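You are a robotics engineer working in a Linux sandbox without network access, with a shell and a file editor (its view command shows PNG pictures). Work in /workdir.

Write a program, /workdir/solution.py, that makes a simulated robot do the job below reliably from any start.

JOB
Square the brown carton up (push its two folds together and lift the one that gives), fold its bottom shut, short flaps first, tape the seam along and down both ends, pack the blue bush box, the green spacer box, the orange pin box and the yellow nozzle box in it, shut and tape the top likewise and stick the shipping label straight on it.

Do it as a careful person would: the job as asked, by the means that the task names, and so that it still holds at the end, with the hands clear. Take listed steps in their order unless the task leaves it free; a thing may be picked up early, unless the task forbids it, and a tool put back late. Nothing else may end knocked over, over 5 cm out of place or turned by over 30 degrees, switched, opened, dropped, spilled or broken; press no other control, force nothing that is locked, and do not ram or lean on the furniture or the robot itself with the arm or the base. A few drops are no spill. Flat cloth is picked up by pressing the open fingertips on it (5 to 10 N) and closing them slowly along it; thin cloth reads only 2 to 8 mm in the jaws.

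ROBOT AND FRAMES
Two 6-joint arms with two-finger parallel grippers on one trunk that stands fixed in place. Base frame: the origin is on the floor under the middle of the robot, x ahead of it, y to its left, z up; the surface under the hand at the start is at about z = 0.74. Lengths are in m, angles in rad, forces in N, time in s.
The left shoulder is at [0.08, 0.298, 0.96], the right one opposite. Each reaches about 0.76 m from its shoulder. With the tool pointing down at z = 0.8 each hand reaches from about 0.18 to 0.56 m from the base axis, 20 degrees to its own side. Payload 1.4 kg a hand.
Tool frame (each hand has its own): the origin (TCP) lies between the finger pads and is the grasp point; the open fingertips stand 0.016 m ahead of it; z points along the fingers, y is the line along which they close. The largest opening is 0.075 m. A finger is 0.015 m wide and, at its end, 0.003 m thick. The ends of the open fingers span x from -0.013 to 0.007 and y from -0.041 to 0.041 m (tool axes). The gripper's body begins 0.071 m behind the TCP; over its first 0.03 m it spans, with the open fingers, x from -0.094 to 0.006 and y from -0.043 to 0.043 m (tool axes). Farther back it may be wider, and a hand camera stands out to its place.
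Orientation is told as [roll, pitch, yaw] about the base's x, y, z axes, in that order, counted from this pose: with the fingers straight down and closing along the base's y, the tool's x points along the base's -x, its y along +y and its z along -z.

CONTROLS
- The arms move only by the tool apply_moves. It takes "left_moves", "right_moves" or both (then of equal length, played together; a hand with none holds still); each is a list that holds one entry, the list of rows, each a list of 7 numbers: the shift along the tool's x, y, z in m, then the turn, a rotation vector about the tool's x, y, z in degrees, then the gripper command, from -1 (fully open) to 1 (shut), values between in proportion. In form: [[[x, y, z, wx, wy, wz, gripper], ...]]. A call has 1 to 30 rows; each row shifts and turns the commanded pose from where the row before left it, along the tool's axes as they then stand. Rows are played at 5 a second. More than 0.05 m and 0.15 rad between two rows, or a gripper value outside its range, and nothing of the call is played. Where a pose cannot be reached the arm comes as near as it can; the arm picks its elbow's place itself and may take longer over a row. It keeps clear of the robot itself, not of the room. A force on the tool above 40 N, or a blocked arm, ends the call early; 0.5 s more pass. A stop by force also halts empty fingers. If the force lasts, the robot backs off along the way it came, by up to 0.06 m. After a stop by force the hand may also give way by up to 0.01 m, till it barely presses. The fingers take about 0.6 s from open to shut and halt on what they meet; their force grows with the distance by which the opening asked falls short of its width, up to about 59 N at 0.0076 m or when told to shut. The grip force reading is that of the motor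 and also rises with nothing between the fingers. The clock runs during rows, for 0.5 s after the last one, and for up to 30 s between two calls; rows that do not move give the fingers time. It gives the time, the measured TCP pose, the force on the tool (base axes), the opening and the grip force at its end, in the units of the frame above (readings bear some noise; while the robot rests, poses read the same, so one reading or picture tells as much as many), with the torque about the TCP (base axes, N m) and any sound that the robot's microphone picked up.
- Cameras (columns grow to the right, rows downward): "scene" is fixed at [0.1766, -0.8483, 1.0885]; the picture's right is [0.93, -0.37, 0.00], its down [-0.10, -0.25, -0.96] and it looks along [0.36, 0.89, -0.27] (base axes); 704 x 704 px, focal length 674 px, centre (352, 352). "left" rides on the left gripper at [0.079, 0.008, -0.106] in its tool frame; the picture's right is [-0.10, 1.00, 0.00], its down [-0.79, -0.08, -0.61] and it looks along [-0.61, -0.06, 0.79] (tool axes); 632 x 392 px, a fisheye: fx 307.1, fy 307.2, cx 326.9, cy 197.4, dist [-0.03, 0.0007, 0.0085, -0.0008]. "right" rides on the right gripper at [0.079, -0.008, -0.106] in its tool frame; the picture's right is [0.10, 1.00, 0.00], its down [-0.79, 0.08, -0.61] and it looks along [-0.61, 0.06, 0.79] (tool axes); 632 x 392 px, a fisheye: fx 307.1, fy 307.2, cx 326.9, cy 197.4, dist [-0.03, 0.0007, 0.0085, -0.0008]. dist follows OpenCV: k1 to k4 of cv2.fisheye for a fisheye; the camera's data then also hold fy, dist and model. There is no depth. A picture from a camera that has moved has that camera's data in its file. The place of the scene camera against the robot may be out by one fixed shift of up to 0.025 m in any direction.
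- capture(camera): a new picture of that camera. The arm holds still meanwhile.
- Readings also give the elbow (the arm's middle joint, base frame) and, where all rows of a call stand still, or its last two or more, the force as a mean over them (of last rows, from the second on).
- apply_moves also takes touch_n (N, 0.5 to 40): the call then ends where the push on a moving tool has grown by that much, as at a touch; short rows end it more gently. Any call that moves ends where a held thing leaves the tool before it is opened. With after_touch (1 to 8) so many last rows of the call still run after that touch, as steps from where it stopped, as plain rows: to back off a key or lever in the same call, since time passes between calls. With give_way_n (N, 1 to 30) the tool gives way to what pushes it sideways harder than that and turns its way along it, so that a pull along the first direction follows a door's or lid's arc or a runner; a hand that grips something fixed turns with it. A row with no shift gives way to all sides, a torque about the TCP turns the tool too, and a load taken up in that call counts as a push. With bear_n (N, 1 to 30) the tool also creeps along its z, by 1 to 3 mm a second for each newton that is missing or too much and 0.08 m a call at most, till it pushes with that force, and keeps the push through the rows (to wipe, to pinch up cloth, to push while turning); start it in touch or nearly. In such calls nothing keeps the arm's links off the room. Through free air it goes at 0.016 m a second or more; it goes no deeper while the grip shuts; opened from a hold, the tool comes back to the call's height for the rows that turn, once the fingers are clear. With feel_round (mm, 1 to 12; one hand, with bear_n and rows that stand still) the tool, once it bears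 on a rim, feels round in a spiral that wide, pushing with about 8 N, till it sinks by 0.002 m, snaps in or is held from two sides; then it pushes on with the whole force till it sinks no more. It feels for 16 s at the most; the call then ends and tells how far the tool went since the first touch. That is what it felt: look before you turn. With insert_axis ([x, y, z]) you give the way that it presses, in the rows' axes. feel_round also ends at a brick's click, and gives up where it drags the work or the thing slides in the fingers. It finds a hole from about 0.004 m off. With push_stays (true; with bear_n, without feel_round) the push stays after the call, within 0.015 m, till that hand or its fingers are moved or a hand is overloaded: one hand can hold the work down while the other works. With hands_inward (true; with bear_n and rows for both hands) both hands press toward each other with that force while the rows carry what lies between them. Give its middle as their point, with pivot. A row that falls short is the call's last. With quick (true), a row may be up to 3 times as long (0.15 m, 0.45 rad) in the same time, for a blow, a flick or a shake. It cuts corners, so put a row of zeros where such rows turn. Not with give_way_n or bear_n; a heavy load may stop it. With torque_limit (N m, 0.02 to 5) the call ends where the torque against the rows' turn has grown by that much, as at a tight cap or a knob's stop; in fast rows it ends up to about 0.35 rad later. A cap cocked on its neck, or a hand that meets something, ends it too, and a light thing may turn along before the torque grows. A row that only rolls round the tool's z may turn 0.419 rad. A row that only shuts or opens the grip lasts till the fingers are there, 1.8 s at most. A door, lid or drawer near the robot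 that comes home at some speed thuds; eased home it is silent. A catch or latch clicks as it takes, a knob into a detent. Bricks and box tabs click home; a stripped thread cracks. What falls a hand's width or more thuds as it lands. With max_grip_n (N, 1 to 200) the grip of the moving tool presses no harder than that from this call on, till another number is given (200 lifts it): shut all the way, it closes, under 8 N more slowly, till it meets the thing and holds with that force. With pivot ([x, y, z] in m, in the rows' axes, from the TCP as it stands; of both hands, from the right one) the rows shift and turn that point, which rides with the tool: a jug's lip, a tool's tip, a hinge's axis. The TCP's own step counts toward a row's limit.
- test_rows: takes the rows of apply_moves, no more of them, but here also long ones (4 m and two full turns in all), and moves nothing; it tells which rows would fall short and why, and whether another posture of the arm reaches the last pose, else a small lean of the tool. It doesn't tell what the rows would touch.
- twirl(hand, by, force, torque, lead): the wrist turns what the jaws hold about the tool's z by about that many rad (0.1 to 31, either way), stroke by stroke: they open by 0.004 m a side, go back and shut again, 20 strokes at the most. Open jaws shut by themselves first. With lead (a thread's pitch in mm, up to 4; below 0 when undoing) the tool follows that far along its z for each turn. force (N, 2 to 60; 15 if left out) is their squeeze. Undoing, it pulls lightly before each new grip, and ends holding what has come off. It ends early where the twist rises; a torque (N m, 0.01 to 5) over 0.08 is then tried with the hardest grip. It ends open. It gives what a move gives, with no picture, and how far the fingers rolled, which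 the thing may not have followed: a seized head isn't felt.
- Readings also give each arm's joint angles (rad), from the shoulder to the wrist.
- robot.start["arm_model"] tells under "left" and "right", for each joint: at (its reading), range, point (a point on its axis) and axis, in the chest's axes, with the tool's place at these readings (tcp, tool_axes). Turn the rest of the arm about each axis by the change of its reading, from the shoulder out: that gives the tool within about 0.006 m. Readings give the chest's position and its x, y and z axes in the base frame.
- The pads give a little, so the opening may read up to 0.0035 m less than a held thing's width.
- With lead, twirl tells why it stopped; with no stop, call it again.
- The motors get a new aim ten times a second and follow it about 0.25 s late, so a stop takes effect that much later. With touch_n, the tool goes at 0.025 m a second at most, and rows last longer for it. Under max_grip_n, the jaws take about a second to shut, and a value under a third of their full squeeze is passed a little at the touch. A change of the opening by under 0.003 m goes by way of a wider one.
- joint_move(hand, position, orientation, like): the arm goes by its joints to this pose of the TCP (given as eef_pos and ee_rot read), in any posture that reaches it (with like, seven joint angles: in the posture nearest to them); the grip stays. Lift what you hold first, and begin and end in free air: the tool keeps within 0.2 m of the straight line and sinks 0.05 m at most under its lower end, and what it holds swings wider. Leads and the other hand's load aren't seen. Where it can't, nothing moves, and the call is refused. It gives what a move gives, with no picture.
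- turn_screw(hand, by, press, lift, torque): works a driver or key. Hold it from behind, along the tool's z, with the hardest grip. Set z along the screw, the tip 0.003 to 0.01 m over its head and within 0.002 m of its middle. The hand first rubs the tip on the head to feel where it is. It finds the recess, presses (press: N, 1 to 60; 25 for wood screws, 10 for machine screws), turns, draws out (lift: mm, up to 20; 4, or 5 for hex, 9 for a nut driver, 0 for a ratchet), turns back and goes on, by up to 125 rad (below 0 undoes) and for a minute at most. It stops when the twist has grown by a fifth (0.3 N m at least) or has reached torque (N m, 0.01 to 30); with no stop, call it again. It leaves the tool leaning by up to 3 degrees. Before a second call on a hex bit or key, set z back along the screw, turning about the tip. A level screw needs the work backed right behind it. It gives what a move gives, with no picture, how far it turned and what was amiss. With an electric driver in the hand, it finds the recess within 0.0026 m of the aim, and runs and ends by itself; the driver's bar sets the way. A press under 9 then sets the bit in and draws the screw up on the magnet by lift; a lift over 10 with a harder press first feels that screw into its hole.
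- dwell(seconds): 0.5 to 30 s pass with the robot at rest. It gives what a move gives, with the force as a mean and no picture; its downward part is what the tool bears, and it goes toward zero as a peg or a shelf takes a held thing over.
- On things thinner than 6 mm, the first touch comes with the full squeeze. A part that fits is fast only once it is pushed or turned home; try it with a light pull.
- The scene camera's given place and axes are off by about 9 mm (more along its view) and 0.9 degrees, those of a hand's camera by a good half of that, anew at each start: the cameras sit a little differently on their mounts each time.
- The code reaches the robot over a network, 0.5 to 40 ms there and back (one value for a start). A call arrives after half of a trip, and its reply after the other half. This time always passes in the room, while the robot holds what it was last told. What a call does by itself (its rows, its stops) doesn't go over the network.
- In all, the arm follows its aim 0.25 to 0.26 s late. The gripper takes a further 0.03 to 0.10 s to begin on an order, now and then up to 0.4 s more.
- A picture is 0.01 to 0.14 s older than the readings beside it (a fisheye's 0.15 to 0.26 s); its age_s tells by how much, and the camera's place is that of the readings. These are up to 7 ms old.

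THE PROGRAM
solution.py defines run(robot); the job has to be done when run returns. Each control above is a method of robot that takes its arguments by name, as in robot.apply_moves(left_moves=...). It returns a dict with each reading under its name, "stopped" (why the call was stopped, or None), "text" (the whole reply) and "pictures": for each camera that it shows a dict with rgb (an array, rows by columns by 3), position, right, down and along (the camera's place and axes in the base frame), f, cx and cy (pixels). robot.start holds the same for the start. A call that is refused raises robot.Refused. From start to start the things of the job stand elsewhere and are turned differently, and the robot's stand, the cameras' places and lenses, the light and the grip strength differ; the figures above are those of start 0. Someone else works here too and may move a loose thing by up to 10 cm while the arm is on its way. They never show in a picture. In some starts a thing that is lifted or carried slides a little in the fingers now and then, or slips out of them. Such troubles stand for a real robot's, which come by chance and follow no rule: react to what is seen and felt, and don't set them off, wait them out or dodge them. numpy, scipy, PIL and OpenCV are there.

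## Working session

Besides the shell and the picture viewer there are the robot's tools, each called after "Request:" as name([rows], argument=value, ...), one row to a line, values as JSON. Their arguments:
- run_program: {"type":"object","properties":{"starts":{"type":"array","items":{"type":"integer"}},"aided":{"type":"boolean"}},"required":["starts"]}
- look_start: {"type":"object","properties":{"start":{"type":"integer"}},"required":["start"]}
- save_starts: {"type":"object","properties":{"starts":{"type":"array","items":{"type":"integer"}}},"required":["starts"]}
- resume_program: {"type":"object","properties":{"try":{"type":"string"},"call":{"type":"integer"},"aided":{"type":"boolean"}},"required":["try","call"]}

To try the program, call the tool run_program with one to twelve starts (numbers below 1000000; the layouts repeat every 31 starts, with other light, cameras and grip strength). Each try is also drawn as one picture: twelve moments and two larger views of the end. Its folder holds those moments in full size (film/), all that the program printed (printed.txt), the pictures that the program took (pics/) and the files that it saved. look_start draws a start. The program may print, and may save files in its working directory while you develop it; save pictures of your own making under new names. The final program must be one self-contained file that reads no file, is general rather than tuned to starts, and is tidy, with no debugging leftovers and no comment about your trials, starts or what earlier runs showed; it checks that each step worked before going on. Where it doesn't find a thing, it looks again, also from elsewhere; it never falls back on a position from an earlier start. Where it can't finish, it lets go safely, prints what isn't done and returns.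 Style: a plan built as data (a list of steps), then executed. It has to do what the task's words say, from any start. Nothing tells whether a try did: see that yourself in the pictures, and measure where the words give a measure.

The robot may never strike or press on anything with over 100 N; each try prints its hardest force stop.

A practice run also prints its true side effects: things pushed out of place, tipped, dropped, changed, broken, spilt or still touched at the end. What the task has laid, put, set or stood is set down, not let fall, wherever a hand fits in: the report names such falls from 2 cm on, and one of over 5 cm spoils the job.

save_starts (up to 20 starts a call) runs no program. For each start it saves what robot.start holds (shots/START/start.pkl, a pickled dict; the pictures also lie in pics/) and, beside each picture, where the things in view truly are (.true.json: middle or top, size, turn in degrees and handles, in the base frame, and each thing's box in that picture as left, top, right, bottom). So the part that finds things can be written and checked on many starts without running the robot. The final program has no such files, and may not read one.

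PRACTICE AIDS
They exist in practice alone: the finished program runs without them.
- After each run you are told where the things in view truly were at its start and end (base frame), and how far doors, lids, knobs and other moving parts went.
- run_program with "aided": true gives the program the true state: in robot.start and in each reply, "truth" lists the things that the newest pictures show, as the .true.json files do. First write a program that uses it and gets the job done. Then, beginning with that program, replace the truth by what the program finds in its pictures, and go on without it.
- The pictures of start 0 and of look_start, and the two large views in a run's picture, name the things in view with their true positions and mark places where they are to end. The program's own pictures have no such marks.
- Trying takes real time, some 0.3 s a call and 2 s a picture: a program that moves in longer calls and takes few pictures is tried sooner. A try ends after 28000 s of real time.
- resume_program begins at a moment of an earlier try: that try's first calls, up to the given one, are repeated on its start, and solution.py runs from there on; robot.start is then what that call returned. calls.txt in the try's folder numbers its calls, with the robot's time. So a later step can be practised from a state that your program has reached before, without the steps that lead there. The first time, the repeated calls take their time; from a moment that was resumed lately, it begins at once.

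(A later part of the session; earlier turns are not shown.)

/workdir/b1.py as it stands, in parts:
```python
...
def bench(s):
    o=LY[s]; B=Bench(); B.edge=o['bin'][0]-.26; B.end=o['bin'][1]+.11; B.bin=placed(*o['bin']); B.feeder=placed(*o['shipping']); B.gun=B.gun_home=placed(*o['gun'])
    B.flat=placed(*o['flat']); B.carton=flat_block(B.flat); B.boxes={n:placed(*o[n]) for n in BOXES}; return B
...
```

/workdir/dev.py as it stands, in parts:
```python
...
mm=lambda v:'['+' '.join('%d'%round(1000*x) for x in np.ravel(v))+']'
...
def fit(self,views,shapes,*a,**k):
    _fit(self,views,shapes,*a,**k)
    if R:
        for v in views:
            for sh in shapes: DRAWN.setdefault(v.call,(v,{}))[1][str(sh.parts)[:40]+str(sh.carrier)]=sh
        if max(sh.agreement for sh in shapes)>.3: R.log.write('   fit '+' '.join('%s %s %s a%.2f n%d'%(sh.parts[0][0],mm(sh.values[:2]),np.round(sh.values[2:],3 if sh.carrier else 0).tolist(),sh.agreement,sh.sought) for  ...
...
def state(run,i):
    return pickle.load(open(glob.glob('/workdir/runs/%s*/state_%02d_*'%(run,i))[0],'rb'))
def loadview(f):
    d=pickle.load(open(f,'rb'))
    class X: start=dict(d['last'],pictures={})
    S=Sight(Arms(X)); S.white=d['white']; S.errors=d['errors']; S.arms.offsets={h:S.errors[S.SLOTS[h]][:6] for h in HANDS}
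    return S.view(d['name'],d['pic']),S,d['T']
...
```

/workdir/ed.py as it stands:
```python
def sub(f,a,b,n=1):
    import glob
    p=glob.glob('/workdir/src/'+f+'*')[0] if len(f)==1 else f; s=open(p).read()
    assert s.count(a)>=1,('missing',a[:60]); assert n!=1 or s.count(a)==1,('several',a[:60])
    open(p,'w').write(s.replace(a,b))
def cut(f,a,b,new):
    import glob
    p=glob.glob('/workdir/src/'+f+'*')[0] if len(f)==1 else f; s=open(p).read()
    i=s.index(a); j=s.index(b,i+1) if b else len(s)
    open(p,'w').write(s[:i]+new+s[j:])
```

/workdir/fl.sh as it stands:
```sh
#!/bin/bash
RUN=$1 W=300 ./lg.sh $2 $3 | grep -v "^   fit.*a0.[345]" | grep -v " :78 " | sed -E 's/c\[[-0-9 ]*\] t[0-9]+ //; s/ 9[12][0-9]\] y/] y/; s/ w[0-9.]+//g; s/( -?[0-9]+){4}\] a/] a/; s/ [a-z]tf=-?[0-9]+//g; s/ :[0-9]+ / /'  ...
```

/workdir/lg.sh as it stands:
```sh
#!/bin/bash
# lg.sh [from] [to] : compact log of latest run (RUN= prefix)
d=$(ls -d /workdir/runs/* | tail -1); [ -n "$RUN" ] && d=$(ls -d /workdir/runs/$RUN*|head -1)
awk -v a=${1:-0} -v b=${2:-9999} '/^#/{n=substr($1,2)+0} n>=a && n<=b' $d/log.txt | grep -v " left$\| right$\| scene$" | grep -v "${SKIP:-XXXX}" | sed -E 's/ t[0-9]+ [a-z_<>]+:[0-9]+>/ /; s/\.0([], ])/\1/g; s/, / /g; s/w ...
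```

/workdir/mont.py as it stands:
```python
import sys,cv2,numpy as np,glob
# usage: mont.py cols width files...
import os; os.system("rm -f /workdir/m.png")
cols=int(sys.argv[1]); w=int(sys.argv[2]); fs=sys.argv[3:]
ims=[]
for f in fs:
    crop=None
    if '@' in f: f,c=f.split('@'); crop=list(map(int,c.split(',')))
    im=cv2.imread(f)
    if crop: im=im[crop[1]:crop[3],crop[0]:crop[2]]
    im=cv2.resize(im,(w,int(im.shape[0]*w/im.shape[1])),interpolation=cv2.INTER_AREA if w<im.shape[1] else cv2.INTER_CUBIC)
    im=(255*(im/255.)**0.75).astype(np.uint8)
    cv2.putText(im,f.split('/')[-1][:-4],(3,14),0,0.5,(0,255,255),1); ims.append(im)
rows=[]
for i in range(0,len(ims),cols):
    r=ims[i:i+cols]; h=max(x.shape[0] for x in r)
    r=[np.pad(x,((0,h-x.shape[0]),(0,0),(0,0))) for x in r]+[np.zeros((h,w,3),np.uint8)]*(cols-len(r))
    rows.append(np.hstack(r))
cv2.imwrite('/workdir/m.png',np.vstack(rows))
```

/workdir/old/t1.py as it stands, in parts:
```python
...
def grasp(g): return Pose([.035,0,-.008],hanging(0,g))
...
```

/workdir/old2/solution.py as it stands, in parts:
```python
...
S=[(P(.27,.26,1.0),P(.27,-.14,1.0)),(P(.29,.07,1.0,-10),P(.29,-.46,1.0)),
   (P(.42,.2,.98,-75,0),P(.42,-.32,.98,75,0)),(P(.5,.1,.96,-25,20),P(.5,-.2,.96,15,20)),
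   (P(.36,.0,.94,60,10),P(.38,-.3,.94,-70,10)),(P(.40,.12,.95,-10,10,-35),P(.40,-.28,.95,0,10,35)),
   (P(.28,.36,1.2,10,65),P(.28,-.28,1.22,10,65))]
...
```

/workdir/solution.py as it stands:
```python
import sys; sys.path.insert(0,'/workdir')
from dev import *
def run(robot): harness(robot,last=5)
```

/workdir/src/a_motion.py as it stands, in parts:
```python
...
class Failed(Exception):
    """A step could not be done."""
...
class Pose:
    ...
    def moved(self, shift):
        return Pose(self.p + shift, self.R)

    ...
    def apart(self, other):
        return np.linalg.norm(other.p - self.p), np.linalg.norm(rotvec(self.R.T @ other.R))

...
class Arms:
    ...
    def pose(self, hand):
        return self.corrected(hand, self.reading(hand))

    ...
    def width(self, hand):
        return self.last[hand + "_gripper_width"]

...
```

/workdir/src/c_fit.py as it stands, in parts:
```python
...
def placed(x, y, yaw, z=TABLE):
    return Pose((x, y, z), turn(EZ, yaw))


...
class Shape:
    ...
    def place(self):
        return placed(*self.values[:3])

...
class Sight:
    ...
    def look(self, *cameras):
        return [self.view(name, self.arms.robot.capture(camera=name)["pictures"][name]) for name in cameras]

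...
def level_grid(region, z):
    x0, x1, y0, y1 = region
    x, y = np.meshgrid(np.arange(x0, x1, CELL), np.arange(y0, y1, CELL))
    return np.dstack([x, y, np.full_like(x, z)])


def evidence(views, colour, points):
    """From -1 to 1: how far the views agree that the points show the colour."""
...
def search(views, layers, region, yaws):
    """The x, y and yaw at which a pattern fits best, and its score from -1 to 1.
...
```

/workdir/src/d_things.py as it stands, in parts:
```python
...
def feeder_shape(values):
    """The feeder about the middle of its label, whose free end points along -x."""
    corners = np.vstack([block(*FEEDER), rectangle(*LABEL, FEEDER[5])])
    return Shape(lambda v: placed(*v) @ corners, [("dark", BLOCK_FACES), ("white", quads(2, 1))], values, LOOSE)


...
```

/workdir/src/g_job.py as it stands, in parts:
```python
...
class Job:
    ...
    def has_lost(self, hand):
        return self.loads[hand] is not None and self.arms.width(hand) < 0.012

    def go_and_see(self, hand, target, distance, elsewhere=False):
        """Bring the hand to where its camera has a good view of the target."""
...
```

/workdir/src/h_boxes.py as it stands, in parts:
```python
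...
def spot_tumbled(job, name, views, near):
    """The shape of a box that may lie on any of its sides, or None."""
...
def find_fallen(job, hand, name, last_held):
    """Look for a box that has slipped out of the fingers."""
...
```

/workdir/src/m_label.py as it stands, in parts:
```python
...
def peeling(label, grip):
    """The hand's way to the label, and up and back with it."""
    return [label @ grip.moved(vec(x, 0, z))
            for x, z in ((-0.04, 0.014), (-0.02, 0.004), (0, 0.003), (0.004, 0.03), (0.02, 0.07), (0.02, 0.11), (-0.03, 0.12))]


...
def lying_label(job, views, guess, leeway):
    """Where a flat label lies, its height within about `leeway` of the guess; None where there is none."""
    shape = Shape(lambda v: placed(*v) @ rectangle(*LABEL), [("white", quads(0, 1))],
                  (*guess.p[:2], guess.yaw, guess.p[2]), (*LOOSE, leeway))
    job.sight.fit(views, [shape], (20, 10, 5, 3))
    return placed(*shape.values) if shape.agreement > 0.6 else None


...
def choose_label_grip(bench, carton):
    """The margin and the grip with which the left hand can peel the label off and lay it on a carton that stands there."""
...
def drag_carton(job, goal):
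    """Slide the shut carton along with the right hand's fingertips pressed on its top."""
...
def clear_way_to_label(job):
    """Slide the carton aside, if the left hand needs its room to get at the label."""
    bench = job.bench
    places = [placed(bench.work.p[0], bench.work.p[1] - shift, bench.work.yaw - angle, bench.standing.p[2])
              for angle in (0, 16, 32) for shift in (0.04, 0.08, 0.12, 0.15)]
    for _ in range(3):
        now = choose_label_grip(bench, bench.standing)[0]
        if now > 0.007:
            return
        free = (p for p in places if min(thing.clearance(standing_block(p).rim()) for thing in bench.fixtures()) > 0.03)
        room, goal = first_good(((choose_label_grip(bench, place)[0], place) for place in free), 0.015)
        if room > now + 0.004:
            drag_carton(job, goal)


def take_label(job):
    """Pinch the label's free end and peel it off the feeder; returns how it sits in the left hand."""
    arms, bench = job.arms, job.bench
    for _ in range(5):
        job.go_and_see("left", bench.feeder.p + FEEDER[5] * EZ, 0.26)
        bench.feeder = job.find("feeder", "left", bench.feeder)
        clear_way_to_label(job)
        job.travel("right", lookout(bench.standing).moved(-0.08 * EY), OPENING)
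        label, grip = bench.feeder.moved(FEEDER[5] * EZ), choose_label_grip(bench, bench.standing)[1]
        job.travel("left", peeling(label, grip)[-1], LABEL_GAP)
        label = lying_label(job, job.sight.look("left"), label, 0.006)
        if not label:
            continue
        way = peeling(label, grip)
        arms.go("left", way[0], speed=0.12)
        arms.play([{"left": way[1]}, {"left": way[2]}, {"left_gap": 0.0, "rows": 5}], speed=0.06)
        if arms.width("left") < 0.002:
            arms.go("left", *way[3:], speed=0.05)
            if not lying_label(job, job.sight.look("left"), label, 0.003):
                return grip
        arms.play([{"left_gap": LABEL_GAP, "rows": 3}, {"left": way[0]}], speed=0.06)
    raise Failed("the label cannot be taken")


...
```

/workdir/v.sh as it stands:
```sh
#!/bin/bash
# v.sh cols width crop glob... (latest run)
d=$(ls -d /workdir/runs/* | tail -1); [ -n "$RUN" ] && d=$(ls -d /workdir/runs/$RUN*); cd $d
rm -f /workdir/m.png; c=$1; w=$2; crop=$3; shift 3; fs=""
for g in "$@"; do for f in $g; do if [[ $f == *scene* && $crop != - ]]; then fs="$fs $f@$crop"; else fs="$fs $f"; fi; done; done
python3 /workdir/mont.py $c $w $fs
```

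```bash
cd /workdir && cat > t.py <<'E'
from dev import *
import re
for run in ['083_start%d'%i for i in (35,45,46,53,37)]+['080_start35','080_start52']:
    B=state(run,16)[0].bench
    for l in open('runs/%s/log.txt'%run):
        if re.search(r'>take_label:\d+ left',l):
            c=int(l.split()[0][1:]); v,S,T=loadview('runs/%s/v%03d.pkl'%(run,c))
            sh=feeder_shape((*B.feeder.p[:2],B.feeder.yaw)); sh.spread=vec(.006,.006,3); S.fit([v],[sh],(20,10,5,3))
            P=sh.place@level_grid((FEEDER[0]+.005,.05,-.033,.033),FEEDER[5])
            print(run,c,'a%.2f n%d'%(sh.agreement,sh.sought),mm(sh.values[:2]),round(sh.values[2]),'%.2f'%evidence([v],'dark',P).mean())
E
python3 t.py; cat src/h_boxes.py src/l_pack.py src/z_plan.py
```

```text
083_start35 550 a0.60 n138 [620 35] -30 -0.77
083_start35 554 a0.39 n135 [625 31] -29 0.77
083_start45 557 a0.57 n129 [640 118] 27 -0.77
083_start45 561 a0.42 n125 [640 118] 27 0.77
083_start46 650 a0.58 n105 [645 61] -33 -0.74
083_start46 654 a0.34 n117 [646 59] -31 0.77
083_start53 581 a0.74 n146 [727 85] -5 -0.77
083_start53 585 a0.55 n138 [733 85] -6 0.77
083_start37 1013 a0.48 n80 [618 -29] 27 -0.35
083_start37 1018 a0.37 n71 [620 -27] 27 -0.25
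083_start37 1023 a0.37 n73 [619 -27] 27 -0.27
083_start37 1061 a0.48 n85 [619 -31] 27 -0.35
083_start37 1066 a0.35 n69 [619 -26] 26 -0.23
080_start35 544 a0.57 n130 [621 34] -30 -0.77
080_start35 548 a0.41 n130 [624 31] -29 0.77
080_start52 553 a0.59 n149 [572 112] 2 -0.77
080_start52 557 a0.46 n141 [575 111] 2 0.77


BOX_GRIP = 25


def box_balls(size):
    """Balls that fill a box, about the middle of its underside."""
    radius = min(size[1:]) / 2
    x, y = size[0] / 2 - 0.7 * radius, size[1] / 2 - 0.7 * radius
    return np.array([(a * x, b * y, radius, radius) for a in (-1, 0, 1) for b in (-1, 1)])


def holds_box(job, hand, name):
    return -0.007 < job.arms.width(hand) - job.bench.sizes[name][1] < 0.011


def spot_tumbled(job, name, views, near):
    """The shape of a box that may lie on any of its sides, or None."""
    bench, (a, b, c) = job.bench, BOXES[name]
    found = []
    for form in (((a, b, c), True), ((a, b, c), False), ((a, c, b), False), ((b, c, a), False)):
        bench.sizes[name], bench.label_up[name] = form
        shape = job.spot(name, views, near, 0.25)
        found.append((shape.agreement + 0.05 * form[1] if shape else 0, form, shape))
    agreement, (bench.sizes[name], bench.label_up[name]), shape = max(found, key=lambda entry: entry[0])
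    return shape if agreement > 0.5 else None


def find_fallen(job, hand, name, last_held):
    """Look for a box that has slipped out of the fingers."""
    near, views = placed(*last_held[:2], 0), []
    for count, distance in enumerate((0.28, 0.28, 0.36, 0.42)):
        job.go_and_see(hand, near.p, distance, elsewhere=count > 0)
        views += job.sight.look(hand)
        shape = count and spot_tumbled(job, name, views, near)
        if shape:
            job.bench.boxes[name] = shape.place
            return
    raise Failed(f"the {name} box has slipped out and is not to be seen")


def take_box(job, hand, name, grasp):
    """Grip and lift the box; False where it has been moved meanwhile or does not stay in the fingers."""
    arms, bench = job.arms, job.bench
    pose, gap, hold = grasp
    planned = bench.boxes[name]
    job.travel(hand, backed_off(pose, 0.07), gap)
    seen = job.find(name, hand, planned)
    bench.boxes[name] = seen = placed(*seen.p[:2], planned.yaw + wrap(seen.yaw - planned.yaw, 180), seen.p[2])
    shift, angle = planned.apart(seen)
    if shift > 0.012 or angle > 0.14 or arms.aim(hand).apart(pose)[0] > 0.08:
        return False
    pose = seen @ planned.inv() @ pose
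    if not arms.go(hand, backed_off(pose, 0.04), pose, speed=0.1):
        arms.play([{hand + "_gap": 0.0}], max_grip_n=BOX_GRIP)
    if holds_box(job, hand, name):
        arms.go(hand, pose.moved(0.012 * EZ), backed_off(pose, 0.03).moved(0.012 * EZ), speed=0.1)
    if not holds_box(job, hand, name):
        arms.play([{hand + "_gap": gap, "rows": 3}, {hand: backed_off(pose, 0.07)}])
        return False
    job.loads[hand] = carried(hold.inv(), box_balls(bench.sizes[name]))
    del bench.boxes[name]
    return True


def set_box(job, hand, name, way):
    """Carry the held box through the given poses to its place and let go; False where it slips out."""
    arms, bench = job.arms, job.bench
    moves = (partial(job.travel, hand, way[0]),
             partial(arms.go, hand, *way[1:-1], way[-1].moved(0.016 * EZ), speed=0.1),
             partial(arms.go, hand, way[-1].moved(-0.004 * EZ), touch_n=10))
    for move in moves:
        if holds_box(job, hand, name):
            move()
    arrived = holds_box(job, hand, name)
    job.loads[hand] = None
    arms.play([{hand + "_gap": bench.sizes[name][1] + 0.014, "rows": 3}] + [{hand: pose} for pose in way[-2::-1]] * arrived,
              speed=0.12, max_grip_n=200)
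    return arrived


def shift_a_box(job, names):
    """Move one of the named boxes to a better place; False where there is no way to."""
    bench = job.bench
    routes = ((hand, name, bench.route_for(name, hand)) for hand, name in product(HANDS, names))
    hand, name, route = next((found for found in routes if found[2]), (None, None, None))
    if not route:
        return False
    grasp, place = route
    job.travel(HANDS[hand == "left"], resting(HANDS[hand == "left"]))
    if take_box(job, hand, name, grasp):
        if set_box(job, hand, name, [backed_off(place @ grasp[2], d) for d in (0.055, 0)]):
            bench.boxes[name] = place
        else:
            find_fallen(job, hand, name, job.arms.pose(hand).p)
    return True


def make_room(job):
    """Set aside the boxes that lie where the carton needs room, or where they could not be taken later."""
    bench = job.bench
    for _ in range(16):
        if not shift_a_box(job, [name for name, place in bench.boxes.items()
                                 if bench.in_the_way(name, place) or not bench.handy(name, place)]):
            break
    if any(bench.in_the_way(name, place, -0.01) for name, place in bench.boxes.items()):
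        raise Failed("there is no way to clear the boxes away from the carton")


FLOOR = TABLE + 0.008
# Side and box underneath: two stacks in the far half leave room to crease the near flap inward.
STACKS = {"blue": (-1, None), "green": (1, None), "orange": (-1, "blue"), "yellow": (1, "green")}


def way_into_carton(bench, name, hold):
    """The hand's way down to the box's place in the carton, leaning over as far as its reach demands."""
    side, below = STACKS[name]
    carton, tip = bench.standing, hold @ TIP
    place = placed(*(carton @ vec(0.066, 0.035 * side, 0))[:2], carton.yaw, FLOOR + (bench.sizes[below][2] if below else 0))
    way = []
    for lift in np.linspace(carton.p[2] + FLAP + 0.04 - place.p[2], 0, 6):
        poses = [place @ fingertip(tip + lift * EZ, turn(EX, 5 * side) @ turn(EY, -more) @ hold.R) for more in range(0, 40, 2)]
        way.append(first_in_reach("left", poses, 0.11))
    return way


def is_inside(job, name):
    """Look down into the carton: whether the box's colour shows within its opening."""
    carton = job.bench.standing
    job.travel("left", watching("left", carton @ vec(0.03, 0, -0.06), carton @ vec(-0.03, 0.01, 0.15))[0], OPENING)
    view, = job.sight.look("left")
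    opening = view.paint([carton @ rectangle(*box_area((LONG, SHORT)))])
    return np.sum(opening & view.mask(name) & ~view.hidden) > 150


def pack(job, name):
    bench = job.bench
    for _ in range(8):
        job.travel("right", watching("right", bench.standing.p, bench.standing @ vec(0, -0.2, 0.18))[0], OPENING)
        grasp = next(bench.grasps("left", name, bench.boxes[name], PACKING_WAYS, bench.obstacles(name)), None)
        if not grasp:
            if not shift_a_box(job, [name]) and not shift_a_box(job, list(bench.boxes)):
                break
        elif take_box(job, "left", name, grasp):
            job.travel("left", way_into_carton(bench, name, grasp[2])[0])
            if holds_box(job, "left", name):
                find_carton(job, free=("right",))
            set_box(job, "left", name, way_into_carton(bench, name, grasp[2]))
            last_held = job.arms.pose("left").p
            if is_inside(job, name):
                return
            find_fallen(job, "left", name, last_held)
    raise Failed(f"the {name} box cannot be packed")


PLAN = [
    ("look the table over", survey),
    ("make room for the carton", make_room),
    ("square the carton up", square_up),
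    ("stand it bottom up", stand_bottom_up),
    ("bring it to the working place", steer),
    ("fold the bottom shut", fold_flaps),
    ("tape the bottom", tape_seam),
    ("turn the carton over", turn_over),
    ("bring it to the working place again", steer),
    ("pack the blue bush box", pack, "blue"),
    ("pack the green spacer box", pack, "green"),
    ("pack the orange pin box", pack, "orange"),
    ("pack the yellow nozzle box", pack, "yellow"),
    ("fold the top shut", fold_flaps),
    ("tape the top", tape_seam),
    ("put the tape gun back", return_gun),
    ("stick the label on", stick_label),
    ("take the hands clear", stand_clear),
]


def run(robot):
    job = Job(robot)
    for number, (_, step, *details) in enumerate(PLAN):
        try:
            step(job, *details)
        except (Failed, robot.Refused) as trouble:
            print(f"Stopped: {trouble}.")
            print("Not done: " + "; ".join(title for title, *_ in PLAN[number:]) + ".")
            with suppress(Failed, robot.Refused):
                stand_clear(job)
            return
    print("Done.")
```

```bash
cd /workdir && cat > e.py <<'E'
from ed import *
sub('m','''        label = lying_label(job, job.sight.look("left"), label, 0.006)
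        if not label:
            continue
        way = peeling(label, grip)
''','''        views = job.sight.look("left")
        shape = feeder_shape((*label.p[:2], label.yaw))
        job.sight.fit(views, [shape])
        if shape.agreement < 0.25 or shape.place.apart(bench.feeder)[0] > 0.02:
            continue
        way = peeling(lying_label(job, views, label, 0.006) or label, grip)
''')
sub('m','''            if not lying_label(job, job.sight.look("left"), label, 0.003):
''','''            if evidence(job.sight.look("left"), "dark", label @ level_grid((-0.02, 0.05, -0.033, 0.033), 0)).mean() > -0.1:
''')
sub('m','for angle in (0, 16, 32) for shift in (0.04, 0.08, 0.12, 0.15)]','for angle in (0, 16, 32) for shift in (0.06, 0.1, 0.13, 0.16)]')
sub('m','if now > 0.007:','if now > 0.01:')
sub('m','choose_label_grip(bench, place)[0], place) for place in free), 0.015)','choose_label_grip(bench, place.moved(0.025 * EY))[0], place) for place in free), 0.015)')
sub('m','''        if room > now + 0.004:
            drag_carton(job, goal)
''','''        if room < now + 0.004:
            return
        drag_carton(job, goal)
''')
E
python3 e.py; RUN=083_start36 W=220 ./lg.sh 358 385 | sed -E 's/ [a-z]+f=-?[0-9]+//g; s/ rw=[0-9]+//; s/ c\[[-0-9 ]*\] t90//'; RUN=083_start36 ./v.sh 2 640 - 'o37[0-9]_left.png' 
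```

```text
#358 t614 :3 in[416 -116 748] y152
== 11 pack the orange pin box
#359 :78 |r [328 -296 1020] F[-2 1 0] w74.7 in[416 -116 748] y152
#360 :78 |l [350 266 836] F[0 0 1] w65.9 in[416 -116 748] y152
   fit orange [376 264] [0] a0.95 n101
#362 :54 |l [368 267 768] F[-2 1 2] w65.9
#363 :55 |l [368 266 768] F[-1 0 0] w40
#364 :57 |l [357 267 805] F[1 0 -4] w40
#365 :78 |l [469 104 995] F[4 -2 1] w15.9heard: thud stopped in row 16 (left hand): the held thing left the tool; the commanded pose is now the measured one
#366 :80 |l [458 124 1044] F[0 0 -2]
#367 :78 |l [457 -172 979] F[-4 6 -2]
#368 :77 |l [457 -174 978] F[2 -2 1] w53.6
#369 :78 |l [398 -93 981] F[-4 6 -3] w74.4
#371 :78 |l [436 84 916] F[-1 0 2] w74.4 in[416 -116 748] y152
#373 :78 |l [339 -36 985] F[0 0 0] w74.4
#375 :78 |l [437 83 916] F[0 0 1] w74.4
#377 :78 |l [341 -35 984] F[2 -1 1] w74.4
```

View /workdir/m.png

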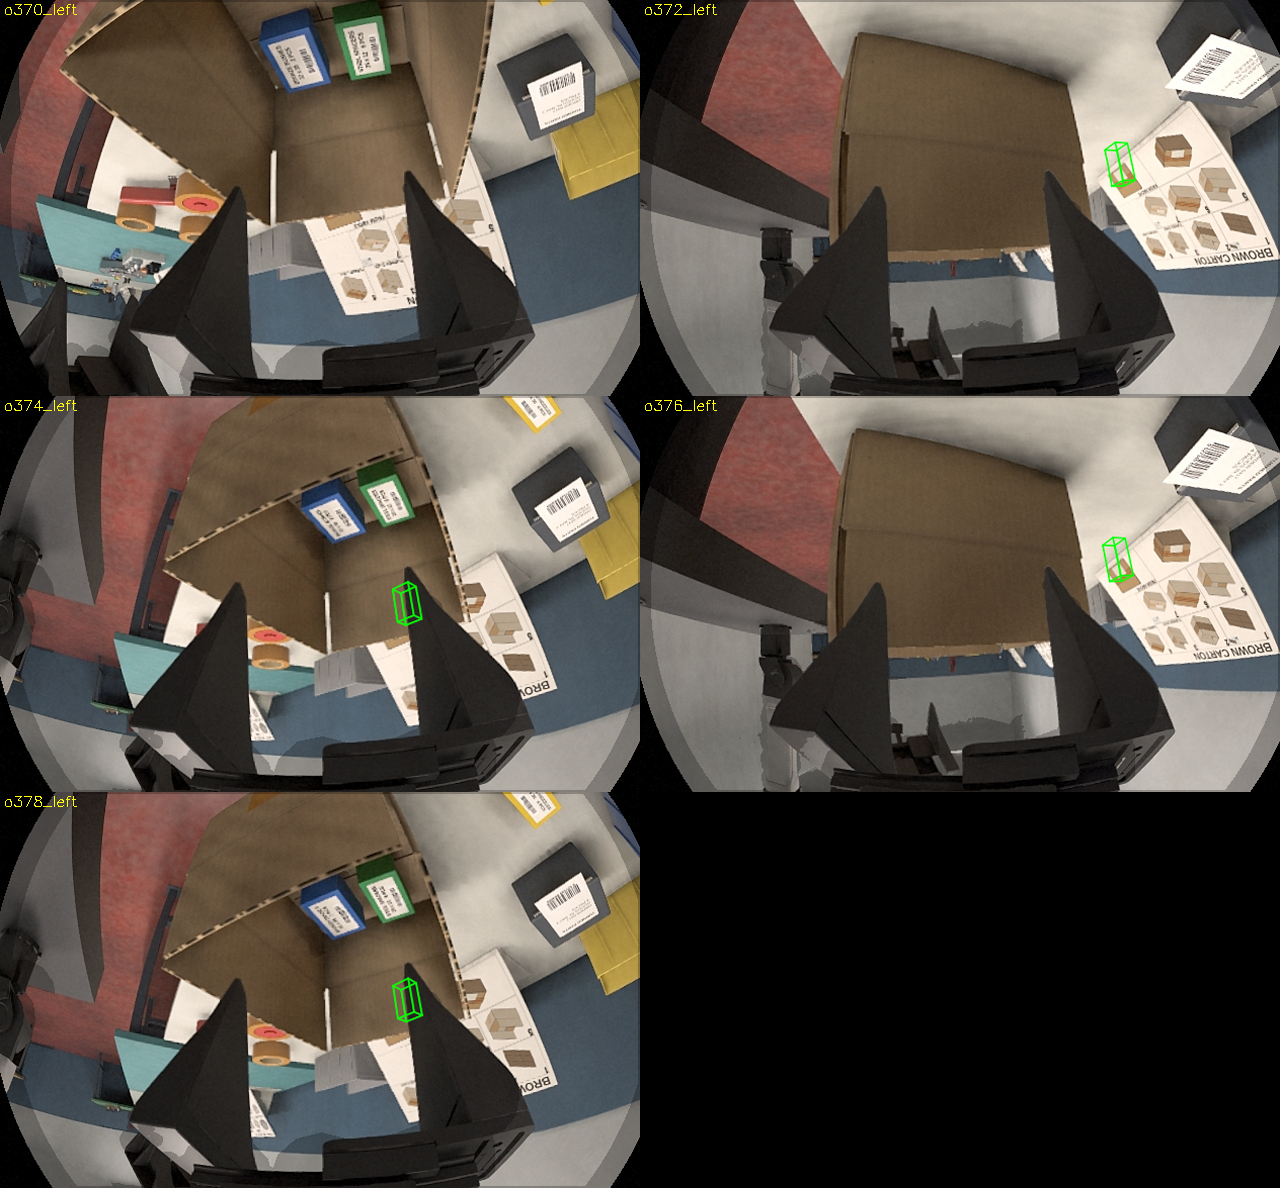

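```bash
cd /workdir && cat > e.py <<'E'
from ed import *
sub('g','return self.loads[hand] is not None and self.arms.width(hand) < 0.012','''told = "left the tool" in (self.arms.last.get("stopped") or "")
        return self.loads[hand] is not None and (told or self.arms.width(hand) < 0.012)''')
cut('h','def find_fallen','def take_box','''def find_fallen(job, hand, name, taken, missed):
    """Look for a box that has slipped out of the fingers between where it was taken and where it was missed."""
    for count, share in enumerate((0.5, 0, 1, 0.5, 0.5)):
        near = placed(*(taken + share * (missed - taken))[:2], 0)
        job.go_and_see(hand, near.p, 0.28 + 0.03 * count, elsewhere=count > 0)
        views = job.sight.look(hand)
        shape = spot_tumbled(job, name, views, near)
        if shape:
            job.go_and_see(hand, shape.place.p, 0.27, elsewhere=True)
            shape = spot_tumbled(job, name, views + job.sight.look(hand), shape.place)
        if shape:
            job.bench.boxes[name] = shape.place
            return
    raise Failed(f"the {name} box has slipped out and is not to be seen")


''')
sub('h','find_fallen(job, hand, name, job.arms.pose(hand).p)','find_fallen(job, hand, name, grasp[0].p, job.arms.pose(hand).p)')
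sub('l','find_fallen(job, "left", name, last_held)','find_fallen(job, "left", name, grasp[0].p, last_held)')
E
python3 e.py; grep -h "left the tool" runs/0[5-8]*/log.txt | cut -c1-110; RUN=083_start46 W=230 ./lg.sh 143 151 | sed -E 's/ c\[[-0-9 ]*\] t90//'; RUN=083_start57 W=230 ./lg.sh 193 201 | sed -E 's/ c\[[-0-9 ]*\] t90//'
```

```text
#39 t76 shift_a_box:92>set_box:74 |l [331 95 800] F[-1 1 -2] w15.7 c[431 -207 742] t0 in[388 -197 828] y-103.0
#365 t629 pack:38>travel:78 |l [469 104 995] F[4 -2 1] w15.9 c[375 -193 792] t90 bbf=90 fbf=90 rw=91heard: thu
#377 t633 pack:38>travel:78 |l [595 -54 978] F[1 0 1] w18.4 c[376 -196 792] t90 rw=92stopped in row 9 (left ha
#151 t271 is_blocked:114><genexpr>:114 |l [363 -27 1024] F[0 1 4] w0.0 c[351 -197 876] t90 rw=78stopped in row
#452 t782 pack:37>take_box:57 |l [328 176 807] F[-1 0 0] w17.8 c[355 -208 792] t90 fbf=90 rw=92stopped in row 
#201 t340 is_blocked:114><genexpr>:114 |l [410 0 1020] F[0 1 1] w0.0 c[416 -165 876] t90 ftf=3 rw=74stopped in
#143 :103 |l [331 -78 1042] F[1 -1 1] |r [459 -156 924] F[6 1 1] rw=83
#144 :109 |l [355 3 1040] F[1 -3 0] w45.3 rw=83
   fit card [424 -114] [-32 5 95 2 90 -11 -0 -2 -0 -0] a0.49 n286
   fit card [401 -133] [-8 -5 95 -1 90 -10 0 0 -1 -0] a0.47 n244
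   fit card [425 -114] [-32 5 95 -2 90 -9 -0 -2 -0 -0] a0.49 n278
   fit card [425 -117] [-30 6 95 -1 90 0 -0 -1 0 -0] a0.58 n276
   fit card [425 -112] [-31 5 95 -2 90 -9 -0 -3 -0 -0] a0.52 n285
   fit card [425 -113] [-31 5 95 -1 90 -4 -0 -2 -0 -0] a0.53 n281
   fit card [425 -112] [-30 6 95 2 90 -3 -0 -3 -0 -0] a0.44 n280
   fit card [425 -114] [-32 5 95 -4 90 -9 -0 -2 -0 -0] a0.49 n278
   fit card [425 -113] [-31 5 95 -2 90 -9 -0 -3 -0 -0] a0.53 n281
   fit card [444 -108] [-28 -3 95 0 90 -5 0 -3 1 -0] a0.41 n338
   fit card [425 -112] [-31 5 95 -2 90 -9 -0 -3 -0 -0] a0.52 n285
   fit card [424 -119] [-31 5 95 3 90 -0 -0 -0 1 -0] a0.55 n261
   fit card [424 -119] [-31 5 95 3 90 -1 -0 -0 1 -0] a0.55 n263
   fit card [425 -117] [-30 6 45 -1 45 0 -0 -1 0 -0] a0.66 n243
   fit card [404 -127] [-3 -3 39 -9 45 -1 0 -0 -0 0] a0.36 n269
   fit card [425 -114] [-32 5 45 -2 45 -10 -0 -2 -0 -0] a0.53 n263
   fit card [425 -117] [-30 6 45 -1 45 0 -0 -1 0 -0] a0.66 n245
   fit card [425 -113] [-31 5 45 -2 41 -9 -0 -3 -0 -0] a0.57 n261
   fit card [425 -113] [-31 5 45 -1 45 -4 -0 -2 -0 -0] a0.55 n270
   fit card [424 -116] [-30 6 38 4 45 -0 -0 -1 0 -0] a0.53 n266
   fit card [424 -114] [-32 5 45 1 45 -11 -0 -2 -0 -0] a0.51 n272
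   fit card [425 -113] [-31 5 45 -2 41 -9 -0 -3 -0 -0] a0.59 n258
   fit card [444 -108] [-28 -3 45 0 41 -5 0 -3 1 -0] a0.40 n340
   fit card [425 -112] [-31 5 45 -2 45 -9 -0 -3 -0 -0] a0.56 n270
   fit card [425 -113] [-31 5 45 -1 45 -10 -0 -2 -0 -0] a0.53 n267
   fit card [424 -119] [-31 5 45 3 45 -1 -0 -0 1 -0] a0.62 n231
   fit card [424 -119] [-31 5 45 3 45 -1 -0 -0 1 -0] a0.62 n232
   fit card [425 -115] [-30 6 75 2 75 3 -0 -2 0 -0] a0.49 n275
   fit card [405 -132] [-1 -1 75 -8 75 2 -0 0 -0 -0] a0.32 n278
   fit card [425 -115] [-30 6 75 2 75 2 -0 -2 0 -0] a0.50 n280
   fit card [425 -116] [-30 6 75 -1 75 4 -0 -2 0 -0] a0.59 n273
   fit card [425 -116] [-30 6 75 5 75 -0 -0 -1 0 -0] a0.54 n278
   fit card [425 -115] [-30 6 75 2 75 39 -0 -2 0 -0] a0.48 n273
   fit card [425 -115] [-30 6 75 2 75 3 -0 -2 0 -0] a0.49 n282
   fit card [425 -115] [-30 6 75 1 75 3 -0 -2 0 -0] a0.50 n280
   fit card [424 -117] [-30 6 75 4 75 1 -0 -1 0 -0] a0.53 n273
   fit card [442 -113] [-24 1 75 0 75 -1 0 -2 1 0] a0.44 n317
   fit card [425 -115] [-30 6 75 4 75 39 -0 -2 0 -0] a0.49 n270
   fit card [396 -101] [-19 -6 75 23 75 -1 1 -0 -1 0] a0.31 n267
   fit card [423 -116] [-30 6 75 8 75 3 -0 -2 0 -0] a0.46 n274
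   fit card [439 -119] [-29 -4 75 54 75 48 0 -1 1 -0] a0.32 n324
#148 :116 |l [375 -2 1019] F[-1 0 6] w2.5 rw=83
#149 <genexpr>:114 |l [368 -13 1017] F[-2 5 12] w2.5 bbf=3 btf=-3 ftf=6 rw=82
#150 <genexpr>:114 |l [362 -21 1012] F[-3 4 21] w2.7 bbf=3 btf=-6 ftf=11 rw=79
#151 <genexpr>:114 |l [363 -27 1024] F[0 1 4] rw=78stopped in row 2 (left hand): the held thing left the tool; the commanded pose is now the measured one
   fit card [473 -73] [-28 3 95 -3 90 -1 0 -2 -0 -0] a0.65 n279
   fit card [473 -73] [-28 3 95 -3 90 -1 0 -2 -0 -0] a0.66 n280
   fit card [495 -76] [-45 3 95 1 90 1 -0 -1 0 0] a0.36 n333
   fit card [475 -68] [-30 1 95 -3 90 -2 0 -3 -0 -0] a0.61 n278
   fit card [476 -68] [-31 1 95 -2 90 -1 0 -4 -0 -0] a0.59 n290
   fit card [476 -68] [-31 1 95 -3 90 -9 0 -3 -0 0] a0.55 n293
   fit card [478 -62] [-36 -4 95 -3 90 13 0 -2 -0 0] a0.52 n297
   fit card [473 -72] [-28 3 95 -1 90 -1 0 -2 -0 0] a0.49 n293
   fit card [473 -73] [-28 3 95 -3 90 -1 0 -2 -0 -0] a0.65 n278
   fit card [473 -73] [-28 3 95 -3 90 -1 0 -2 -0 -0] a0.65 n279
   fit card [471 -74] [-27 4 95 -3 90 -2 0 -1 -1 0] a0.62 n283
   fit card [467 -80] [-28 3 95 -3 90 11 0 0 1 -0] a0.53 n263
   fit card [467 -81] [-28 4 95 -6 90 8 0 0 1 0] a0.52 n255
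   fit card [487 -78] [-39 4 95 -1 90 3 1 -1 2 0] a0.42 n245
   fit card [473 -73] [-28 3 45 -3 45 -1 0 -2 -0 -0] a0.71 n253
   fit card [471 -74] [-28 3 75 -2 75 26 0 -1 -0 -0] a0.60 n268
   fit card [473 -73] [-28 3 75 43 75 27 0 -1 -1 -0] a0.51 n266
   fit card [489 -91] [-28 19 75 29 75 4 0 -1 0 0] a0.49 n282
   fit card [471 -74] [-28 3 75 -2 75 11 -0 -2 -0 -0] a0.61 n261
   fit card [472 -74] [-28 3 75 46 75 18 0 -1 -0 -0] a0.52 n253
   fit card [472 -74] [-28 3 75 40 75 25 0 -1 -0 -0] a0.52 n260
   fit card [471 -74] [-28 3 75 -2 75 27 0 -1 -0 -0] a0.61 n267
   fit card [471 -74] [-28 3 75 -2 75 26 0 -1 -0 -0] a0.60 n262
   fit card [471 -74] [-28 3 75 -2 75 26 0 -1 -0 0] a0.60 n260
   fit card [471 -74] [-28 3 75 -2 75 18 0 -1 -0 -0] a0.62 n261
   fit card [472 -73] [-28 3 75 44 75 29 0 -1 -0 -0] a0.50 n265
   fit card [471 -74] [-28 3 75 48 75 27 0 -1 -0 -0] a0.46 n237
   fit card [472 -74] [-28 3 75 44 75 27 -0 -1 -0 0] a0.51 n262
   fit card [471 -74] [-28 3 75 -2 75 27 0 -1 -0 -0] a0.60 n266
#195 :116 |l [430 43 1016] F[-1 0 2] w2.3 bbf=2 rw=80
#196 <genexpr>:114 |l [424 32 1015] F[0 2 10] w2.3 bbf=4 btf=-3 ftf=5 rw=78
#197 <genexpr>:114 |l [419 23 1013] F[-2 5 14] w2.7 bbf=4 btf=-5 ftf=8 rw=76
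#198 <genexpr>:114 |l [416 17 1009] F[1 3 18] w2.7 bbf=4 btf=-8 ftf=10 rw=75
#199 <genexpr>:114 |l [415 16 1009] F[1 6 16] w2.7 bbf=4 btf=-8 ftf=11 rw=75
#200 :118 |r [391 -175 992] F[2 0 1] bbf=4 btf=-8 ftf=11 rw=75
#201 <genexpr>:114 |l [410 0 1020] F[0 1 1] ftf=3 rw=74stopped in row 2 (left hand): the held thing left the tool; the commanded pose is now the measured one
```

Request:
resume_program(try="083_start57", call=100, aided=true)

```text
start 57: the program ran to its end; ended at 457 s after 211 calls; force stops 0; side effects: pk carton right is still touched; pk carton left bottom is still touched; pk carton right bottom is still touched; pk carton front bottom is still touched; picture: runs/085_start57/film.png
truly, at the start (base frame, m): brown carton middle [0.48, -0.205, 0.742], turned -75.0 degrees; blue bush box middle [0.457, 0.002, 0.759], turned 176.0 degrees; brown carton inside top [0.437, -0.217, 0.828], turned -75.0 degrees; green spacer box middle [0.43, 0.169, 0.757], turned -56.0 degrees; orange pin box middle [0.633, -0.02, 0.755], turned 93.0 degrees; yellow nozzle box middle [0.604, 0.108, 0.758], turned 130.0 degrees; shipping label middle [0.746, 0.049, 0.815], turned -97.0 degrees; brown carton left bottom flap middle [0.384, -0.194, 0.749], turned to 0.0 degrees (shut 90.0, open 0.0); brown carton front bottom flap middle [0.389, -0.229, 0.742], turned to 0.0 degrees (shut 90.0, open 0.0); brown carton left wall middle [0.471, -0.171, 0.749], turned to 2.0 degrees (shut 90.0, open 0.0); brown carton back bottom flap middle [0.433, -0.394, 0.752], turned to 0.0 degrees (shut 90.0, open 0.0); brown carton left top flap middle [0.558, -0.148, 0.749], turned to 0.0 degrees (shut 90.0, open 0.0); brown carton front top flap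 middle [0.57, -0.181, 0.742], turned to 0.0 degrees (shut 90.0, open 0.0); brown carton back wall middle [0.524, -0.369, 0.752], turned to 178.0 degrees (shut 90.0, open 0.0); brown carton right bottom flap middle [0.446, -0.426, 0.745], turned to -0.0 degrees (shut 90.0, open 0.0); brown carton back top flap middle [0.614, -0.345, 0.752], turned to 0.0 degrees (shut 90.0, open 0.0)
truly, at the end (base frame, m): brown carton middle [0.346, -0.105, 0.887], turned -15.0 degrees; green spacer box middle [0.43, 0.169, 0.757], turned -56.0 degrees; orange pin box middle [0.419, 0.259, 0.755], turned 89.0 degrees; yellow nozzle box middle [0.508, 0.122, 0.758], turned 89.0 degrees; shipping label middle [0.746, 0.049, 0.815], turned -97.0 degrees; brown carton left bottom flap middle [0.301, -0.023, 0.988], turned to 1.9 degrees (shut 90.0, open 0.0); brown carton right bottom flap middle [0.526, -0.078, 0.964], turned to 14.1 degrees (shut 90.0, open 0.0); brown carton left wall middle [0.293, -0.015, 0.899], turned to 56.9 degrees (shut 90.0, open 0.0); brown carton right wall middle [0.526, -0.078, 0.875], turned to 56.9 degrees (shut 90.0, open 0.0); brown carton front bottom flap middle [0.353, -0.113, 0.98], turned to -0.4 degrees (shut 90.0, open 0.0); brown carton back bottom flap middle [0.481, 0.009, 0.98], turned to -6.1 degrees (shut 90.0, open 0.0); brown carton back wall middle [0.473, 0.013, 0.887], turned to 123.1 degrees (shut 90.0, open 0.0); brown carton right top flap middle [0.519, -0.07, 0.786], turned to -0.0 degrees (shut 90.0, open 0.0); brown carton left top flap middle [0.286, -0.007, 0.81], turned to 0.0 degrees (shut 90.0, open 0.0); brown carton back top flap middle [0.465, 0.02, 0.794], turned to 0.9 degrees (shut 90.0, open 0.0); brown carton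 front top flap middle [0.338, -0.098, 0.794], turned to -1.4 degrees (shut 90.0, open 0.0)
truly, parts that move: brown carton left bottom flap turns from 90 (shut) to 0 (open) degrees: 0 at the start, -0.4 to 3.5 on the way, 1.9 at the end; brown carton front bottom flap turns from 90 (shut) to 0 (open) degrees: 0 at the start, -0.5 to 1 on the way, -0.4 at the end; brown carton left wall turns from 90 (shut) to 0 (open) degrees: 2 at the start, 2 to 129 on the way, 56.9 at the end; brown carton back bottom flap turns from 90 (shut) to 0 (open) degrees: 0 at the start, -6.1 to 0.7 on the way, -6.1 at the end; brown carton left top flap turns from 90 (shut) to 0 (open) degrees: 0 at the start, 0 to 0 on the way, 0 at the end; brown carton front top flap turns from 90 (shut) to 0 (open) degrees: 0 at the start, -5.5 to 1.3 on the way, -1.4 at the end; brown carton back wall turns from 90 (shut) to 0 (open) degrees: 178 at the start, 51 to 178 on the way, 123.1 at the end; brown carton right bottom flap turns from 90 (shut) to 0 (open) degrees: -0 at the start, -0 to 23.3 on the way, 14.1 at the end
from 083_start57/state_04_100_208.0.pk 0.0006
4#111 FAILED 5 #311 the carton does not stand as it should
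```

```bash
cd /workdir && ./fl.sh 085 100 150; RUN=085 ./v.sh 3 520 - 'o11[4-6]*.png' 'o13[0-2]*.png'
```

```text
   fit card [480 -121] [-102 -1 -4 -1 -1 1] a0.87 n407
#106 |l [402 -69 998] F[1 0 1] rw=90
#107 |l [387 -132 1046] F[-1 4 -2] rw=78
   fit card [465 -81] [-28 3 1 2 -1 0] a0.83 n410
#111 t224 rw=78
== 5 fold the bottom shut
   fit card [476 -89] [-28 12 -1 2 -0 1] a0.95 n357
#117 |l [326 -22 922] F[0 0 2] |r [597 -172 980] F[6 1 1] rw=78
#118 |l [347 -33 920] F[-2 2 0] |r [586 -166 984] F[1 0 -1] rw=78
#119 |l [347 -34 921] F[-1 1 0] |r [577 -161 990] F[-7 -2 -2] rbf=4 rw=78
#120 |l [347 -34 921] F[0 -2 0] |r [569 -155 989] F[6 -2 4] rbf=10 rw=78
#121 |l [346 -34 920] F[0 0 1] |r [563 -151 986] F[8 -2 4] rbf=15 rw=77
#122 |l [345 -33 920] F[-1 1 1] |r [562 -149 973] F[-2 -3 1] rbf=16 rw=76
#123 |l [345 -33 920] F[-5 4 0] |r [561 -149 967] F[10 -3 6] bbf=-2 rbf=17 rw=76
#124 |l [345 -32 919] F[-5 2 3] |r [561 -147 960] F[10 -5 6] bbf=-2 rbf=17 rw=74
#125 |l [345 -32 919] F[-8 7 4] |r [560 -144 958] F[10 -7 13] bbf=-3 rbf=17 rw=74
#126 |l [345 -31 918] F[-6 3 4] |r [560 -141 950] F[11 -8 17] bbf=-3 rbf=18 rw=72
#127 |l [345 -31 919] F[-8 7 2] |r [559 -141 948] F[4 -8 22] bbf=-4 rbf=19 rw=73
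#128 |l [345 -31 919] F[-6 5 3] bbf=-4 rbf=19 rw=70
#129 |l [341 -32 1031] F[-2 2 -1] bbf=-3 rbf=19 rw=76
#130 |r [538 -122 1037] F[7 1 4] in[388 -55] y-16 rbf=7 rw=80
   fit card [402 -59] [-15 10 36 -1 6 -2] a0.84 n395
#139 |l [386 34 996] F[-2 1 0] in[387 -58] y-16 rbf=7 rw=80
#140 |l [471 20 1046] F[-4 3 -4] in[445 -64] y-27 rbf=7 rw=77
   fit card [460 -73] [-27 12 1 -2 6 0] a0.87 n370
#149 |l [462 16 996] F[-1 1 1] rbf=7 rw=77
#150 |l [471 20 1047] F[-4 4 -3] rbf=7 rw=76
```

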